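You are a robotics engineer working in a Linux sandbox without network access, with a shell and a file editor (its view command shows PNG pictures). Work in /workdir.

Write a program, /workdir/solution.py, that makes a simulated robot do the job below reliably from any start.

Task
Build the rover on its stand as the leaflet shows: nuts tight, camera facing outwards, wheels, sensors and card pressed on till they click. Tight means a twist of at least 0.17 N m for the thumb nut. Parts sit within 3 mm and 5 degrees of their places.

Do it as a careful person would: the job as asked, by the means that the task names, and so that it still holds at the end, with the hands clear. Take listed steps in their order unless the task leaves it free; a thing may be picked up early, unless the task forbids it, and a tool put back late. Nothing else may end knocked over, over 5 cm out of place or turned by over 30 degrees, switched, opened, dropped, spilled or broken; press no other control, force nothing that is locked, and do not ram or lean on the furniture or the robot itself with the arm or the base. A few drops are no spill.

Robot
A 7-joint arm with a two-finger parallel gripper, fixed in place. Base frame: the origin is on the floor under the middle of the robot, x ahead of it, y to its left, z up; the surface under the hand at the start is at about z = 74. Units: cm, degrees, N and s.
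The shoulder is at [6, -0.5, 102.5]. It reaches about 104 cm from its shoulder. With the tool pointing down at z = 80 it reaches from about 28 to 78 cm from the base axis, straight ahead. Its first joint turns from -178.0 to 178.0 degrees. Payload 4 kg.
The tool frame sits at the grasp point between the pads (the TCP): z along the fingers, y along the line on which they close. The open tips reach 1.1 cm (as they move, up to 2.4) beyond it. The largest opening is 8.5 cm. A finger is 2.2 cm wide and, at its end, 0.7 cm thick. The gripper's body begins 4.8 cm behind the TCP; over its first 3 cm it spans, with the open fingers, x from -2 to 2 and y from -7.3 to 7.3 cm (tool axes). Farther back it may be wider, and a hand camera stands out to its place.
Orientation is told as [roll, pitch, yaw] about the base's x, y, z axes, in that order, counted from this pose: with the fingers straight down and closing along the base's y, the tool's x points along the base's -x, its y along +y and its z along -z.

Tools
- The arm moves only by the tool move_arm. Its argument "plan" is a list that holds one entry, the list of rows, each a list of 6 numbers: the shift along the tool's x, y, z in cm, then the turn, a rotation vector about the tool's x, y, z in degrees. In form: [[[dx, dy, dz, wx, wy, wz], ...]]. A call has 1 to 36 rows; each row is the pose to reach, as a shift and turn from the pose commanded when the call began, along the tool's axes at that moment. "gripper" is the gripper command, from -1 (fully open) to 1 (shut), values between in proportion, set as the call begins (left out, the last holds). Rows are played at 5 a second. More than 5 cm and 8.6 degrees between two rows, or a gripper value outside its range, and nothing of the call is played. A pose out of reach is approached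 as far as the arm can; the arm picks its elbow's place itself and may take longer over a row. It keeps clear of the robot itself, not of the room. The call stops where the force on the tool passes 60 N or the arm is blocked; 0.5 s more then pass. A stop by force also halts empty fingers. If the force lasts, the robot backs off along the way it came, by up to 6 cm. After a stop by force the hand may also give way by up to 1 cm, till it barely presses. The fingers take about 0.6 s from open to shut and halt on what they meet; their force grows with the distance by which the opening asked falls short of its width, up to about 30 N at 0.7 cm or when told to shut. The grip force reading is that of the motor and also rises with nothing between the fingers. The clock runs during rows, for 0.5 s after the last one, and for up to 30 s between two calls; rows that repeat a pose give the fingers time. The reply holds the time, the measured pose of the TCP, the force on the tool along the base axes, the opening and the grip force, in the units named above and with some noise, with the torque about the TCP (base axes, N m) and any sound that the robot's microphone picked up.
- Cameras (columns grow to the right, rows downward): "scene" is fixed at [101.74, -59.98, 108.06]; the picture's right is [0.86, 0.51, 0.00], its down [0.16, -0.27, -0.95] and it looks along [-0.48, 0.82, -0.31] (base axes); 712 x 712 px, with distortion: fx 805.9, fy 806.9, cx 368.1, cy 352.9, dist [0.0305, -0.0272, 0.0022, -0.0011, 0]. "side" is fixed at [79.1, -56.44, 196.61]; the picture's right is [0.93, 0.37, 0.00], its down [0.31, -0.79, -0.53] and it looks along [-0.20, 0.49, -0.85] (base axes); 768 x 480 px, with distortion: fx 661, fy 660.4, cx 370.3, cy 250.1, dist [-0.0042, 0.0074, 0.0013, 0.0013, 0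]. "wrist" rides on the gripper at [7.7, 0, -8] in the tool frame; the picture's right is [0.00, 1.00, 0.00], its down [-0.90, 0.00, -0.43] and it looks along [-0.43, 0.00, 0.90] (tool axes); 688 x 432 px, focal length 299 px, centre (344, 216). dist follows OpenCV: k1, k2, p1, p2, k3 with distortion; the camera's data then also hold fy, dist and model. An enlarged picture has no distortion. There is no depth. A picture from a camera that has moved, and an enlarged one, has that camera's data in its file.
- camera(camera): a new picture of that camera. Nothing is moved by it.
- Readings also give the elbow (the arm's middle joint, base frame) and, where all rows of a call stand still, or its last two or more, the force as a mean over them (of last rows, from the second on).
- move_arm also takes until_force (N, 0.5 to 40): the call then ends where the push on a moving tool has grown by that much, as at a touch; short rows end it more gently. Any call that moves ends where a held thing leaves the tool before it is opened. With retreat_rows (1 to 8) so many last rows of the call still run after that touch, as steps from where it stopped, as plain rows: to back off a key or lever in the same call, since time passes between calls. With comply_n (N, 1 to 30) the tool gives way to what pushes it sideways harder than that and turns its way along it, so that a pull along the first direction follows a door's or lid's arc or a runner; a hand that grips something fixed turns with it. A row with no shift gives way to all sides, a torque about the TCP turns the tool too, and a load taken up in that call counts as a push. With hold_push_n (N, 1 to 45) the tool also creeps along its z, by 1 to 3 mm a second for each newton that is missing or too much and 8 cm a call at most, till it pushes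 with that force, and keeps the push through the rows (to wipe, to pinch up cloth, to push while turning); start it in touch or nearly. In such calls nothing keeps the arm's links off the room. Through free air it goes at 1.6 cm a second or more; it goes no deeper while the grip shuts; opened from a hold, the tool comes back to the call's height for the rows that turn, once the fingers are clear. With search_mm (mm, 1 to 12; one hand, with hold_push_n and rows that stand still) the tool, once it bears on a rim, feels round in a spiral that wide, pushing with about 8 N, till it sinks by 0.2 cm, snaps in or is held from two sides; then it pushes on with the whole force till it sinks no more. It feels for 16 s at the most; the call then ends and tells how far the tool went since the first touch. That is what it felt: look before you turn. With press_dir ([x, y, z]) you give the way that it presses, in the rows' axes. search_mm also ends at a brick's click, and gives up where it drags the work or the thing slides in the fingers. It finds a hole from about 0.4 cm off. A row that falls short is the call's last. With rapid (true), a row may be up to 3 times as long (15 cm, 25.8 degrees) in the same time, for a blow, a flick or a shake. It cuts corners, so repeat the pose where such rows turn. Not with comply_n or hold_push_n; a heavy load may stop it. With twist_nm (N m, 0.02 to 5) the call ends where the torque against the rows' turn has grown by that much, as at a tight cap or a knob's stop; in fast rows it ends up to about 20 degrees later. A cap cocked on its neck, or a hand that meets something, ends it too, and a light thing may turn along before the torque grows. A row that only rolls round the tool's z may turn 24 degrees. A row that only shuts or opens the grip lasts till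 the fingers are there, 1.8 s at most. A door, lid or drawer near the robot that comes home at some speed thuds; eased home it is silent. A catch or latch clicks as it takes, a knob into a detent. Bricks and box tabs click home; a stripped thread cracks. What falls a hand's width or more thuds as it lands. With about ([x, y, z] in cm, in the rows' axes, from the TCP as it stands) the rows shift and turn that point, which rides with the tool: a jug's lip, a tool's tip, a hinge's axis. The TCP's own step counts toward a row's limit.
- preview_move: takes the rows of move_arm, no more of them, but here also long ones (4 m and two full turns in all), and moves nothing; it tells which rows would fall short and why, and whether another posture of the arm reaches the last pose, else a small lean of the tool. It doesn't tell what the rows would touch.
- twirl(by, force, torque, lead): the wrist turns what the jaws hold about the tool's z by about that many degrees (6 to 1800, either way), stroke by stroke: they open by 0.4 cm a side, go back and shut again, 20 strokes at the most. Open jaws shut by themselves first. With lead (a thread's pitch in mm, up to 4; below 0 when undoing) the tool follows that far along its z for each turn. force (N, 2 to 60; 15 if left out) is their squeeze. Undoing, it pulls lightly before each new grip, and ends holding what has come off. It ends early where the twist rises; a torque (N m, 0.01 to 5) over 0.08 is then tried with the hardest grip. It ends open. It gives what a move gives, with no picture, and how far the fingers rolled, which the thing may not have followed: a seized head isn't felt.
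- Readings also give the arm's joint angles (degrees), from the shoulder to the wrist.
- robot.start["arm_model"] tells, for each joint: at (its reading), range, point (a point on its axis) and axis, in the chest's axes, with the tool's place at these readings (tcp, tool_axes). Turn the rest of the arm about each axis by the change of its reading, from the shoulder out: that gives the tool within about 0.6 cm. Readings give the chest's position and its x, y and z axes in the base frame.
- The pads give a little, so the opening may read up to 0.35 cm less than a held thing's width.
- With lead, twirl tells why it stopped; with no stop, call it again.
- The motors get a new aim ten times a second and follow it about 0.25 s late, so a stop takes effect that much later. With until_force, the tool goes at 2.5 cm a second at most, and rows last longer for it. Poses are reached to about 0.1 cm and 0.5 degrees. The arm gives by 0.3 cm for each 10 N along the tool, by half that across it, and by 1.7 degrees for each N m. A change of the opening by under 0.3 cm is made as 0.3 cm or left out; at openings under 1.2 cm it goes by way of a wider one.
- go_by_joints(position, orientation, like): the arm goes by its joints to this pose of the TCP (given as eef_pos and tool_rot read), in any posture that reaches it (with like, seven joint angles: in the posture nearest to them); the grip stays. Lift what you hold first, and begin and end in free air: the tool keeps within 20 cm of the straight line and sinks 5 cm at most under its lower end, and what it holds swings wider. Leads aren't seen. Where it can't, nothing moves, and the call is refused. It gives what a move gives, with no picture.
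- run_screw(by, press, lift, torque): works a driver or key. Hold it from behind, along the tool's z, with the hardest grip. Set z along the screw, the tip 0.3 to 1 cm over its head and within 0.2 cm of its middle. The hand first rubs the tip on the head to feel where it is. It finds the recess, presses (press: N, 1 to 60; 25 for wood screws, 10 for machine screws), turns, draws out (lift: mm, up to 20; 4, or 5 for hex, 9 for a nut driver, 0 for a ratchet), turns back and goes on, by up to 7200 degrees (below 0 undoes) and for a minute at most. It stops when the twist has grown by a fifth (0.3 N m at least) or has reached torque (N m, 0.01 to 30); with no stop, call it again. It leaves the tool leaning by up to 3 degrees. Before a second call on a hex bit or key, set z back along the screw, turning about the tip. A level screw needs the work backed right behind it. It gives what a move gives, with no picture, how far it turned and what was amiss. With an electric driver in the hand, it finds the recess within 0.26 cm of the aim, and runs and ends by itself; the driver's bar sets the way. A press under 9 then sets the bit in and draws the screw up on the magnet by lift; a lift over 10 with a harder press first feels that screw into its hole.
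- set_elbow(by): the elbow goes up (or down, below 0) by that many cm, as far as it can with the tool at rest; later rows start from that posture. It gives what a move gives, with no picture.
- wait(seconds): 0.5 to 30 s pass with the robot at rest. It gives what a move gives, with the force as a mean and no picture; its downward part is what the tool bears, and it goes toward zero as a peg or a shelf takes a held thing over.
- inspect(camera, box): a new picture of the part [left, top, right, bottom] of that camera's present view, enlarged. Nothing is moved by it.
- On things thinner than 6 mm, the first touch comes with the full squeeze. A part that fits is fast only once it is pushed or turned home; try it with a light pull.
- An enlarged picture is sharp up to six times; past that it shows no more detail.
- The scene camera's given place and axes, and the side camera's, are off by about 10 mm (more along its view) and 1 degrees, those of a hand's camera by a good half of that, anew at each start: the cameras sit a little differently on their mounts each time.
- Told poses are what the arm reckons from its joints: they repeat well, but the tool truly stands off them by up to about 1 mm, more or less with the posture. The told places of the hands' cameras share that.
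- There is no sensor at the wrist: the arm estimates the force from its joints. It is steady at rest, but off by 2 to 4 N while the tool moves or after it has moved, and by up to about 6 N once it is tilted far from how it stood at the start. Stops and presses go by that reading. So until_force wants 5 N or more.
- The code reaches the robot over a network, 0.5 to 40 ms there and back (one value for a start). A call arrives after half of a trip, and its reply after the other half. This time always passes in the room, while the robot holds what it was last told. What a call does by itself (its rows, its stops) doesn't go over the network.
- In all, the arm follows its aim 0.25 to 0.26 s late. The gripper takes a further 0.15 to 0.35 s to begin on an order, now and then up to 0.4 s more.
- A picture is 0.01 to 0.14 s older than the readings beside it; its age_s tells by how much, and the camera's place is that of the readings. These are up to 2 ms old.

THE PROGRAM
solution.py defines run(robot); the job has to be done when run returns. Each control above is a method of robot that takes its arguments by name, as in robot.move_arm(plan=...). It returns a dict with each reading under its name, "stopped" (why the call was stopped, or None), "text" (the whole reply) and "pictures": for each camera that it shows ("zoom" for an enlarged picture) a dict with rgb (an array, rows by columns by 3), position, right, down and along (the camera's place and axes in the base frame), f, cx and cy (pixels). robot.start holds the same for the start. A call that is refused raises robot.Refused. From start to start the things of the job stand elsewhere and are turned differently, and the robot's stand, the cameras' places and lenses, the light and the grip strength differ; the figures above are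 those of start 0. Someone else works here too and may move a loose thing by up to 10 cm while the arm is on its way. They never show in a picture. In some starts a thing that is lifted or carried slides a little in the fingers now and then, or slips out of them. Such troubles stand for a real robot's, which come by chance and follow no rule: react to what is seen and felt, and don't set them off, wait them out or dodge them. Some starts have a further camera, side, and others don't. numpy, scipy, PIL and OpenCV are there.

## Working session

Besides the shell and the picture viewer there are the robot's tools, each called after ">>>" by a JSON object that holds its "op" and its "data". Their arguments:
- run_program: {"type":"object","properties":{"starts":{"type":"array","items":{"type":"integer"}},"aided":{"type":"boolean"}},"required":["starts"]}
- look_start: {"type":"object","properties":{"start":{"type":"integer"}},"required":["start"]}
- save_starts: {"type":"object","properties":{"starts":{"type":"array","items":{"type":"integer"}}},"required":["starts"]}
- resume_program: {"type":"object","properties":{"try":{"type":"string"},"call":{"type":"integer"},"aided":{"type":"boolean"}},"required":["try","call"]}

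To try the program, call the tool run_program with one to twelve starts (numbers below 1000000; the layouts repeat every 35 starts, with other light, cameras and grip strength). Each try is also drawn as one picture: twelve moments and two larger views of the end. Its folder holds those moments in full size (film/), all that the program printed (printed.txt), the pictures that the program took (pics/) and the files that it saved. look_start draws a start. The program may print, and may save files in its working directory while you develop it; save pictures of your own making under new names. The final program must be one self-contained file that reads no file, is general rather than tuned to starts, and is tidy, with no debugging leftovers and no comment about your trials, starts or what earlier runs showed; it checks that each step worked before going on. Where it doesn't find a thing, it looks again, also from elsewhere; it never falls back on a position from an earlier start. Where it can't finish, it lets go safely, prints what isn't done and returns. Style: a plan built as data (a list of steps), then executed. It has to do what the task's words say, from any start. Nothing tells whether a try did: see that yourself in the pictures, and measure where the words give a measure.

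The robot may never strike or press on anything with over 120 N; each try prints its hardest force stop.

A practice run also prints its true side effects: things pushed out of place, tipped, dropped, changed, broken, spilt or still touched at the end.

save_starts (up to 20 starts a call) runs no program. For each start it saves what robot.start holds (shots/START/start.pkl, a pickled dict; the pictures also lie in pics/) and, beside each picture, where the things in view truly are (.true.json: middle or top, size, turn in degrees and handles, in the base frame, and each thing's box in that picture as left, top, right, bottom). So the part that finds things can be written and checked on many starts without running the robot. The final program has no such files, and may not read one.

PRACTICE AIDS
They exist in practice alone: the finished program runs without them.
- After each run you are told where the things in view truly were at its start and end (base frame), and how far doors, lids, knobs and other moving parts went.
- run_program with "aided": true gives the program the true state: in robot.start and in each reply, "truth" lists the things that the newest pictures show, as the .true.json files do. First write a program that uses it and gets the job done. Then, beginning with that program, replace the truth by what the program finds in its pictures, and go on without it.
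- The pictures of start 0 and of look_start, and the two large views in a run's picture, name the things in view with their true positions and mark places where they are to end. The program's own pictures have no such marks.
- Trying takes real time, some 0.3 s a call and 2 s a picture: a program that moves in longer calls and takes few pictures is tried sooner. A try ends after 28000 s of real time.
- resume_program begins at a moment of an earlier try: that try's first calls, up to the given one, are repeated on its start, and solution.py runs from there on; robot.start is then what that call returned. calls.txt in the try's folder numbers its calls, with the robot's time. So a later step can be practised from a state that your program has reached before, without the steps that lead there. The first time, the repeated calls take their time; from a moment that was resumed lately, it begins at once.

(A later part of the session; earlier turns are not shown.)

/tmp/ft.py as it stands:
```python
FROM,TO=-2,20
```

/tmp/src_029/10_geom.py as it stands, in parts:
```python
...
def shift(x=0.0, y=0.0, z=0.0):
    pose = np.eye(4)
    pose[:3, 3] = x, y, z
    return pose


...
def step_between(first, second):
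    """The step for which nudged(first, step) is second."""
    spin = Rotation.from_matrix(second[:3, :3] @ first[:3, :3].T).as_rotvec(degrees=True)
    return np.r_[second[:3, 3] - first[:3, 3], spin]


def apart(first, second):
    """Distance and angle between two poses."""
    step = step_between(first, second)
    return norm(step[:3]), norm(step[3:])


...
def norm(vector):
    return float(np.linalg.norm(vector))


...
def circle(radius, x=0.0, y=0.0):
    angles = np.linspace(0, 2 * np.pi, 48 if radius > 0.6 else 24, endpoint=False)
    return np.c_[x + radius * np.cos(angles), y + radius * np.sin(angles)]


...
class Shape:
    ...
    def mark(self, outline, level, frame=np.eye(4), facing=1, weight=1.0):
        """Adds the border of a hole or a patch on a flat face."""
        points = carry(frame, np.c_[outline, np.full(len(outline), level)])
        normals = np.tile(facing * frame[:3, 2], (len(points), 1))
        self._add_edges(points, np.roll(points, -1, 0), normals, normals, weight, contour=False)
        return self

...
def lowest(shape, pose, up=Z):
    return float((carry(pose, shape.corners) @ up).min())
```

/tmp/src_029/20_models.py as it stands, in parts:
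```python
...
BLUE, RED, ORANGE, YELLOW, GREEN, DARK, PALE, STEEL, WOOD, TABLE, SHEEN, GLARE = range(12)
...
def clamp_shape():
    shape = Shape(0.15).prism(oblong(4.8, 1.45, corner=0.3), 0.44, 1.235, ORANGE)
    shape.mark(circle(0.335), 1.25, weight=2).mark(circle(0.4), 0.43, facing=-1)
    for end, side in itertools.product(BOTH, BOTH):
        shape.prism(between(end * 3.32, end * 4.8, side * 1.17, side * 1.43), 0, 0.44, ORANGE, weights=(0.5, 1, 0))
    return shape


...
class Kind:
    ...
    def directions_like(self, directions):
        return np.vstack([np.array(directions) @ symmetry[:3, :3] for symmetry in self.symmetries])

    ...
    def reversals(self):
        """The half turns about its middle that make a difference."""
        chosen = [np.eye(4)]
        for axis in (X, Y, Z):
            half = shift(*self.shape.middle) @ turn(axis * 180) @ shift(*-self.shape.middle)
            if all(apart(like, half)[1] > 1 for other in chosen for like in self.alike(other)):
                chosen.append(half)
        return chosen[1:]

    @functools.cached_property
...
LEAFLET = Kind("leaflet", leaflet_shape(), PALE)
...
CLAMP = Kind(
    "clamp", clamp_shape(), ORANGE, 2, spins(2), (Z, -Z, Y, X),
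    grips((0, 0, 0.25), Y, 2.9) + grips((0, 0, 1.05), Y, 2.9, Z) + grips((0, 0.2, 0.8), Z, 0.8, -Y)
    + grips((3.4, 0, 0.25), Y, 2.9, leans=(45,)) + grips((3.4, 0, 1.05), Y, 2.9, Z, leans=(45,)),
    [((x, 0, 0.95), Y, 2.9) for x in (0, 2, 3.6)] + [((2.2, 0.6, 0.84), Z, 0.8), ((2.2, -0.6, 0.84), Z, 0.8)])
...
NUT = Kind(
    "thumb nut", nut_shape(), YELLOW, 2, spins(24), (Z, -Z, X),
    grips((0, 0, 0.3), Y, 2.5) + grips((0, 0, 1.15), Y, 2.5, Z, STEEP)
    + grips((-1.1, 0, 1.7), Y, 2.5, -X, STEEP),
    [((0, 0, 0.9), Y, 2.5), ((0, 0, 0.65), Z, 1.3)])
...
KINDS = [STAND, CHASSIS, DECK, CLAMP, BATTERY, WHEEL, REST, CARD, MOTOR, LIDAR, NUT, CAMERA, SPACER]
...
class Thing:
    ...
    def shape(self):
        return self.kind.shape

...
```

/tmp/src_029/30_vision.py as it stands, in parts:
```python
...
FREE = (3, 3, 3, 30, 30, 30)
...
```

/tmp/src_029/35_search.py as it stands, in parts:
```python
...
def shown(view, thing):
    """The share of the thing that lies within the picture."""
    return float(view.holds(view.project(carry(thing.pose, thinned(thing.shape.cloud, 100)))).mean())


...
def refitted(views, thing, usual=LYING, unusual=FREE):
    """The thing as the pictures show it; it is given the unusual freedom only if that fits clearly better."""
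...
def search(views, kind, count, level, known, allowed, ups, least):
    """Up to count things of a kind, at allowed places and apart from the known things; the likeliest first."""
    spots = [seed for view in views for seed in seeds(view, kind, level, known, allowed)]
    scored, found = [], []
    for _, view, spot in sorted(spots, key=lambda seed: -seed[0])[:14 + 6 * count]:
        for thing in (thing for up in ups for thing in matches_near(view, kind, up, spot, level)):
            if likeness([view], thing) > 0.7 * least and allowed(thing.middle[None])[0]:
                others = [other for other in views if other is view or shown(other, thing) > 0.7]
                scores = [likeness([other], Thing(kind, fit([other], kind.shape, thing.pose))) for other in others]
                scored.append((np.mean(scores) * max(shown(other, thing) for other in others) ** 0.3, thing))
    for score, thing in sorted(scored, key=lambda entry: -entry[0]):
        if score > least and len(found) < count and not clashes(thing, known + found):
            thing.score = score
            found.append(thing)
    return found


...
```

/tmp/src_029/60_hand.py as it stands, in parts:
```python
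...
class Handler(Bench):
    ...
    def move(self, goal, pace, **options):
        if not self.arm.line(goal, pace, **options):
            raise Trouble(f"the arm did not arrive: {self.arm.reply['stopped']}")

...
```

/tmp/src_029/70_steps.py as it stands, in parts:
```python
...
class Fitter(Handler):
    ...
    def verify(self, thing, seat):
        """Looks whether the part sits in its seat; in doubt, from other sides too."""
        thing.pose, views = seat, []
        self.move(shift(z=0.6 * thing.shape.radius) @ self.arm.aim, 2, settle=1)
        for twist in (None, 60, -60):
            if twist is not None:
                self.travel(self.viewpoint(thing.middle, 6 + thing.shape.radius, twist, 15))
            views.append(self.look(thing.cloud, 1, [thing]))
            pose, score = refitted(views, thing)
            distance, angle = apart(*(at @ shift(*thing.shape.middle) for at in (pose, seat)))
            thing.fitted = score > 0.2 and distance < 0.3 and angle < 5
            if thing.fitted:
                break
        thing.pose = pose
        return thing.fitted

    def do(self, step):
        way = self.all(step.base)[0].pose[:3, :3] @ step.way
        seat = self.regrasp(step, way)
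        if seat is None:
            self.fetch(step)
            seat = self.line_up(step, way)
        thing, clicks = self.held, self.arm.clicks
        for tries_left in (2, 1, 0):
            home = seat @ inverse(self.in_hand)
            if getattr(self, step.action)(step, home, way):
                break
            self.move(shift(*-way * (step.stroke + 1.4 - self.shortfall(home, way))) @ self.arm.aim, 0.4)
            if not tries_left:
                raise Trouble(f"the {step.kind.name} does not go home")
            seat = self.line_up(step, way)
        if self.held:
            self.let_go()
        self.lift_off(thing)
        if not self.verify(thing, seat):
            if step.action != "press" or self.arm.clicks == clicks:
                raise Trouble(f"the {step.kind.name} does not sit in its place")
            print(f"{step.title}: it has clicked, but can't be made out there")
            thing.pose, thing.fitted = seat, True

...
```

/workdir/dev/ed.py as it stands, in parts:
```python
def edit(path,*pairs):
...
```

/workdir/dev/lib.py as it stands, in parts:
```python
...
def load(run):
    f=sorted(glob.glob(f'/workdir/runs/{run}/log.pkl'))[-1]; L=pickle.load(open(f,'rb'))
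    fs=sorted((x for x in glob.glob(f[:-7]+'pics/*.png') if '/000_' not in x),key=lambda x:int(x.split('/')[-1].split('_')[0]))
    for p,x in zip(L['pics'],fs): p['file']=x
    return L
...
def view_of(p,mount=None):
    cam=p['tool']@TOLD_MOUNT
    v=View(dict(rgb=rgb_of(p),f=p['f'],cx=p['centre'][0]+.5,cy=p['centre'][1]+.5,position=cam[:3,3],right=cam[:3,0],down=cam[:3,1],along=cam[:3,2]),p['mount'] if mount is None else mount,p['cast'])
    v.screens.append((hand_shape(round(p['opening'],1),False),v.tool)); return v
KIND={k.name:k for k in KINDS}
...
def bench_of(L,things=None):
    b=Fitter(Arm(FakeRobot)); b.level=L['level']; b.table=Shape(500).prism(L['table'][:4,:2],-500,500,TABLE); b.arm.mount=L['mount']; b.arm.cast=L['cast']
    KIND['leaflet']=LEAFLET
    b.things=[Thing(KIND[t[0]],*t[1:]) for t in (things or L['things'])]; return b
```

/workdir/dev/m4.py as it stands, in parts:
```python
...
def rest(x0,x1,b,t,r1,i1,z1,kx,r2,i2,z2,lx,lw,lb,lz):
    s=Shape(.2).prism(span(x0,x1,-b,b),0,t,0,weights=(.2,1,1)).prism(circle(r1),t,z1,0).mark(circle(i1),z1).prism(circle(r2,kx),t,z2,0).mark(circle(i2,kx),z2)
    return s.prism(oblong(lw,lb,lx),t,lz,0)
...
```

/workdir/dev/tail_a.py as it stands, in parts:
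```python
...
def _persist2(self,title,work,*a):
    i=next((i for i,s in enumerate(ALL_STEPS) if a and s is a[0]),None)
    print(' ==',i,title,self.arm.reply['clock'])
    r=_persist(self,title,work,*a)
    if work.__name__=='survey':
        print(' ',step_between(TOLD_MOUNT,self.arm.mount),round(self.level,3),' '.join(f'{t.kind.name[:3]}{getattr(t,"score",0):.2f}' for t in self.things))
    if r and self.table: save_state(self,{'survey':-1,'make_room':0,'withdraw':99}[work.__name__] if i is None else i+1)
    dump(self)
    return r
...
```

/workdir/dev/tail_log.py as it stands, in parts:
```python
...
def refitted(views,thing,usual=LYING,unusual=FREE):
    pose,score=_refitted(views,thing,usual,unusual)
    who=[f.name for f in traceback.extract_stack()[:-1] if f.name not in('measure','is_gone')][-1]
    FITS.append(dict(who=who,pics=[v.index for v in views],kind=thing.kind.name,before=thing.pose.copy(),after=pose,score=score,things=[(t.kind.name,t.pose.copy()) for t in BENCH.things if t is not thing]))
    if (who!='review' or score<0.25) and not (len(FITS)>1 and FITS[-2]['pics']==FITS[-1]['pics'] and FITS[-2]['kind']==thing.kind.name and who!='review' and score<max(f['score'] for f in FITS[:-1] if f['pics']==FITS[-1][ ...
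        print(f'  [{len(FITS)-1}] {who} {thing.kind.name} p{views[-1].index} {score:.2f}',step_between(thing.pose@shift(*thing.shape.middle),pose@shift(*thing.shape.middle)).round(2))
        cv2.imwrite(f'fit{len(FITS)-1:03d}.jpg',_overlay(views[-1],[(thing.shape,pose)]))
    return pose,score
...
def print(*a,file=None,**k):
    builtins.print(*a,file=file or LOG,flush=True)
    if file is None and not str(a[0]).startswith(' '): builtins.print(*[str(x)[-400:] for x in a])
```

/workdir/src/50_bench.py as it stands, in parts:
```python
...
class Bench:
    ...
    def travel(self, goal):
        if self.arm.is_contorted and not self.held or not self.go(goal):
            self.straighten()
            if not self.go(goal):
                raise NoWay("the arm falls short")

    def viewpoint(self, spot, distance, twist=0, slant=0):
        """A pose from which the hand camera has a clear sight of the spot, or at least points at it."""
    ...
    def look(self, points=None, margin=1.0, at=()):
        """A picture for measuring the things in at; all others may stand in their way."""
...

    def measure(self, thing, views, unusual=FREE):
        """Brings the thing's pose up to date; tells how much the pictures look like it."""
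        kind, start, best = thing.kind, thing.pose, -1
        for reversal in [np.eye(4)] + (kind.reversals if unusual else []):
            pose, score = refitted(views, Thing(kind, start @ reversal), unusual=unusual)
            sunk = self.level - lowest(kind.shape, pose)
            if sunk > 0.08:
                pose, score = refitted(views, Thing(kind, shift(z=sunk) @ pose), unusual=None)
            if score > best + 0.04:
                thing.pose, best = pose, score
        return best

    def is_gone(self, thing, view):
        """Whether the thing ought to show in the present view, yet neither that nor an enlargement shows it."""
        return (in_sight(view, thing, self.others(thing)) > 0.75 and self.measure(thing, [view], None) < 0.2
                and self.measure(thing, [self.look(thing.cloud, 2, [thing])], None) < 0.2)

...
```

```bash
cd /workdir/dev; cat > e1.py <<'E'
from ed import edit
edit('/workdir/src/20_models.py',
(".mark(circle(0.4), 0.43, facing=-1)",".mark(circle(0.35), 0.43, facing=-1, weight=2)"),
("0, 0.44, ORANGE, weights=(0.5, 1, 0))","0, 0.44, ORANGE, weights=(1.5, 2, 0))"))
E
python e1.py; cat > l9.py <<'E'
from lib import *
import collections
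KIND['leaflet']=LEAFLET
R=collections.defaultdict(list)
for d in sorted(glob.glob('/workdir/runs/'+sys.argv[1])):
    run=d.split('/')[-1]
    if run=='028_start132': continue
    L=load(run); seen=set(); lv=L['level']
    for i,f in enumerate(L['fits']):
        k=KIND[f['kind']]
        if k.reversals and f['who'] in('examine','grasp','verify') and tuple(f['pics']) not in seen:
            seen.add(tuple(f['pics'])); vs=[view_of(L['pics'][j]) for j in f['pics']]
            for v in vs: v.screens+=[(KIND[n].shape,p) for n,p in f['things'] if shown(v,Thing(KIND[n],p))]
            sc=[]
            for rev in [np.eye(4)]+k.reversals:
                pose,s=refitted(vs,Thing(k,f['before']@rev)); sunk=lv-lowest(k.shape,pose)
                if sunk>.08: pose,s=refitted(vs,Thing(k,shift(z=sunk)@pose),unusual=None)
                if not sc: dd=apart(pose,f['after'])[0]
                sc.append(s)
            R[k.name,f['who']].append((round(sc[0]-max(sc[1:]),2),round(sc[0],2),run[-3:],i,round(dd,2)))
for key in sorted(R): r=sorted(R[key]); print(key,'med',r[len(r)//2][0],[x for x in r if x[0]<.06][:6],max(x[4] for x in r))
E
(OMP_NUM_THREADS=1 timeout 570 python l9.py '028_*' > /tmp/o1 &  OMP_NUM_THREADS=1 timeout 570 python l9.py '029_*' > /tmp/o2; wait); paste -d'\n' /tmp/o1 /tmp/o2 | tr -d "',"
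```

```text
(camera examine) med 0.23 [] 0.0
(camera examine) med 0.22 [] 0.0
(camera grasp) med 0.21 [] 0.11
(camera grasp) med 0.21 [] 0.11
(camera verify) med 0.18 [] 0.0
(camera verify) med 0.23 [] 0.0
(card examine) med 0.6 [] 0.0
(card examine) med 0.59 [] 0.0
(card grasp) med 0.55 [] 0.0
(card grasp) med 0.52 [] 0.0
(card verify) med 0.26 [(0.02 0.76 133 172 0.0) (0.02 0.83 127 222 0.0)] 0.0
(card verify) med 0.4 [(0.0 0.75 143 187 0.0) (0.03 0.79 142 190 0.0)] 0.0
(chassis examine) med 0.45 [] 0.0
(chassis examine) med 0.38 [] 0.0
(chassis grasp) med 0.48 [] 0.0
(chassis grasp) med 0.4 [] 0.0
(chassis verify) med 0.5 [] 0.0
(chassis verify) med 0.46 [] 0.0
(clamp examine) med 0.29 [] 0.0
(clamp examine) med 0.3 [(-0.26 0.49 147 168 0.49) (0.01 0.52 139 166 0.0) (0.03 0.46 139 132 0.43) (0.03 0.57 139 153 0.01) (0.04 0.55 139 155 0.0) (0.04 0.61 139 212 0.01)] 0.49
(clamp grasp) med 0.27 [] 0.01
(clamp grasp) med 0.24 [(-0.29 0.4 139 135 0.37) (-0.26 0.4 147 171 0.5)] 0.5
(clamp verify) med 0.23 [] 0.0
(clamp verify) med 0.22 [(-0.11 0.62 147 177 0.0)] 0.01
(deck examine) med 0.42 [] 0.0
(deck examine) med 0.39 [] 0.0
(deck grasp) med 0.44 [] 0.0
(deck grasp) med 0.42 [] 0.0
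(deck verify) med 0.04 [(-0.05 0.64 131 123 0.0) (-0.03 0.63 123 135 0.0) (-0.02 0.63 126 163 0.0) (0.02 0.64 136 146 0.0) (0.03 0.64 125 137 0.0) (0.04 0.67 127 171 0.0)] 0.0
(deck verify) med 0.07 [(-0.09 0.57 141 121 0.0) (-0.08 0.64 147 209 0.0) (-0.0 0.58 139 245 0.0) (-0.0 0.62 146 129 0.0) (0.02 0.63 143 143 0.0) (0.05 0.69 144 171 0.0)] 0.0
(lidar examine) med 0.41 [] 0.0
(lidar examine) med 0.44 [] 0.0
(lidar grasp) med 0.42 [] 0.0
(lidar grasp) med 0.4 [] 0.26
(lidar verify) med 0.39 [] 0.0
(lidar verify) med 0.31 [] 0.0
(motor examine) med 0.43 [] 0.0
(motor examine) med 0.42 [] 0.0
(motor grasp) med 0.39 [] 0.0
(motor grasp) med 0.38 [] 0.0
(motor verify) med 0.4 [] 0.0
(motor verify) med 0.39 [] 0.0
(thumb nut examine) med 0.1 [(0.04 0.66 128 155 0.0) (0.04 0.69 135 2 0.0)] 0.0
(thumb nut examine) med 0.11 [(-0.08 0.62 146 136 0.0) (0.03 0.46 144 173 0.0) (0.04 0.68 140 153 0.0) (0.05 0.69 139 269 0.0) (0.05 0.7 138 175 0.0)] 0.0
(thumb nut grasp) med 0.13 [] 0.0
(thumb nut grasp) med 0.13 [(0.03 0.46 141 127 0.25) (0.04 0.62 139 265 0.0) (0.04 0.64 139 271 0.0)] 0.25
(thumb nut verify) med 0.14 [] 0.0
(thumb nut verify) med 0.15 [] 0.0
(wheel examine) med 0.29 [] 0.0
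(wheel examine) med 0.28 [(-0.3 0.41 144 243 0.0)] 0.0
(wheel grasp) med 0.27 [] 0.36
(wheel grasp) med 0.24 [] 0.36
(wheel verify) med 0.23 [(-0.01 0.45 126 238 0.0)] 0.0
(wheel verify) med 0.22 [(-0.02 0.52 137 195 0.0) (0.0 0.38 142 207 0.0)] 0.0
```

```bash
cd /workdir/dev; cat > e1.py <<'E'
from ed import edit
edit('/workdir/src/20_models.py',
('''        """The half turns about its middle that make a difference."""''','''        """The half turns about its middle that make a difference, and after which it can still rest."""'''),
("        return chosen[1:]\n","        return [half for half in chosen[1:] if (self.directions_like(self.ups) @ half[2, :3]).max() > 0.99]\n"))
edit('/workdir/src/70_steps.py',
(("        thing.pose, views = seat, []","    def do(self"),'''        thing.pose, views = seat, []
        self.move(shift(z=0.6 * thing.shape.radius) @ self.arm.aim, 2, settle=1)
        for twist in (None, 60, -60):
            if twist is not None:
                self.travel(self.viewpoint(thing.middle, 6 + thing.shape.radius, twist, 15))
            views.append(self.look(thing.cloud, 1, [thing]))
            seen = Thing(thing.kind, seat)
            thing.fitted = (self.measure(seen, views) > 0.2 and norm(seen.middle - thing.middle) < 0.3
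                            and apart(seen.pose, seat)[1] < 5)
            if thing.fitted:
                break
        thing.pose = seen.pose
        return thing.fitted

'''))
E
python e1.py; cat > l10.py <<'E'
from lib import *
KIND['leaflet']=LEAFLET
print({k.name:len(k.reversals) for k in KINDS})
L=load('029_start139'); f=L['fits'][132]; k=CLAMP; vs=[view_of(L['pics'][j]) for j in f['pics']]; lv=L['level']
for st in (f['before'],f['after'],shift(z=.39)@f['after']):
    for un in (None,FREE):
        p,s=refitted(vs,Thing(k,st@k.reversals[0]),unusual=un); print(round(s,2),step_between(f['before']@k.reversals[0],p).round(2),round(lowest(k.shape,p)-lv,2))
E
python l10.py
```

```text
{'stand': 0, 'chassis': 0, 'deck': 1, 'clamp': 1, 'battery': 0, 'wheel': 1, 'wooden rest': 1, 'card': 1, 'motor': 1, 'lidar': 1, 'thumb nut': 1, 'camera': 3, 'spacer': 0}
0.44 [-0.04  0.01  0.   -0.    0.   -0.91] -0.0
0.54 [-0.07 -0.05 -0.44 -6.88 10.62 -0.94] -0.89
0.52 [-0.18 -0.08 -0.39  0.08 -0.78  0.55] -0.43
0.73 [-0.13 -0.02  0.01 -0.06 -0.67  0.57] -0.03
0.73 [-0.13 -0.02  0.    0.08 -0.78  0.54] -0.04
0.73 [-0.13 -0.02  0.    0.08 -0.78  0.54] -0.04
```

```bash
cd /workdir/dev; cat > e1.py <<'E'
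from ed import edit
edit('/workdir/src/50_bench.py',
(("    def measure(self","    def is_gone("),'''    def grounded(self, thing, views, unusual):
        """The thing's refitted pose, kept from sinking into the table, and its score."""
        pose, score = refitted(views, thing, unusual=unusual)
        sunk = self.level - lowest(thing.shape, pose)
        return refitted(views, Thing(thing.kind, shift(z=sunk) @ pose), unusual=None) if sunk > 0.08 else (pose, score)

    def measure(self, thing, views, unusual=FREE):
        """Brings the thing's pose up to date, also which way round it is; tells how much the pictures look like it."""
        pose, best = self.grounded(thing, views, unusual)
        for start, reversal in itertools.product((thing.pose, pose), thing.kind.reversals if unusual else ()):
            other, score = self.grounded(Thing(thing.kind, start @ reversal), views, unusual)
            if score > best + 0.04:
                pose, best = other, score
        thing.pose = pose
        return best

'''))
edit('/workdir/dev/tail_log.py',("not in('measure','is_gone')","not in('measure','is_gone','grounded')"))
E
python e1.py; cat > l11.py <<'E'
from lib import *
import collections
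KIND['leaflet']=LEAFLET; n=0
for d in sorted(glob.glob('/workdir/runs/'+sys.argv[1])):
    run=d.split('/')[-1]
    if run=='028_start132': continue
    L=load(run); seen=set(); b=bench_of(L)
    for i,f in enumerate(L['fits']):
        k=KIND[f['kind']]
        if (f['who']=='verify' or k in (CLAMP,NUT) and f['who'] in('examine','grasp')) and tuple(f['pics']) not in seen:
            seen.add(tuple(f['pics'])); vs=[view_of(L['pics'][j]) for j in f['pics']]; n+=1
            for v in vs: v.screens+=[(KIND[m].shape,p) for m,p in f['things'] if shown(v,Thing(KIND[m],p))]
            t=Thing(k,f['before']); m0=t.middle; s=b.measure(t,vs); a=apart(t.pose,f['before'])[1]
            if a>(5 if f['who']=='verify' else 30) or f['who']=='verify' and (s<.3 or norm(t.middle-m0)>.25): print(run[-3:],i,f['who'],k.name,round(s,2),round(a),round(norm(t.middle-m0),2),flush=True)
print(n)
E
(OMP_NUM_THREADS=1 timeout 570 python l11.py '028_*' > /tmp/o1 &  OMP_NUM_THREADS=1 timeout 570 python l11.py '029_*' > /tmp/o2; wait); cat /tmp/o1 /tmp/o2
```

```text
342
139 104 verify motor 0.59 7 0.18
139 105 verify motor 0.58 7 0.24
139 106 verify motor 0.56 6 0.23
139 132 examine clamp 0.73 179 0.12
139 135 grasp clamp 0.68 180 0.1
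146 136 examine thumb nut 0.7 180 0.07
147 168 examine clamp 0.75 180 0.12
147 171 grasp clamp 0.66 180 0.07
147 177 verify clamp 0.73 180 0.55
396
```

```bash
cd /workdir && python - <<'E'
import sys; sys.path.insert(0,'dev')
from ed import edit
edit('src/35_search.py',("            thing.score = score\n",""))
edit('dev/tail_log.py',("""f'{t.kind.name[:3]}{getattr(t,"score",0):.2f}'""","t.kind.name[:3]"))
E
cat src/*.py > /tmp/all.py; python dev/names.py /tmp/all.py; awk 'length>120' /tmp/all.py; OMP_NUM_THREADS=1 timeout 400 python dev/mock.py 029_start147 3 0.01 2>&1 | tail -3 | cut -c1-300; bash dev/build.sh dev/tail_log.py /tmp/ft.py dev/tail_a.py; rm -rf /tmp/src_030; cp -r src /tmp/src_030
```

```text
unused run
put_ False 1.5; put_ False 0.2; put_ False 0.8; put_ False 0.3; make True 0.5; put_ False 0.2; put_ False 0.1; left ['clamp']
end 732.3000000000214 448 29.595053865
2079 solution.py
Traceback (most recent call last):
  File "<stdin>", line 4, in <module>
  File "/workdir/dev/ed.py", line 7, in edit
    assert s.count(old)==1,(path,old,s.count(old)); s=s.replace(old,new)
           ^^^^^^^^^^^^^^^
AssertionError: ('dev/tail_log.py', 'f\'{t.kind.name[:3]}{getattr(t,"score",0):.2f}\'', 0)
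```

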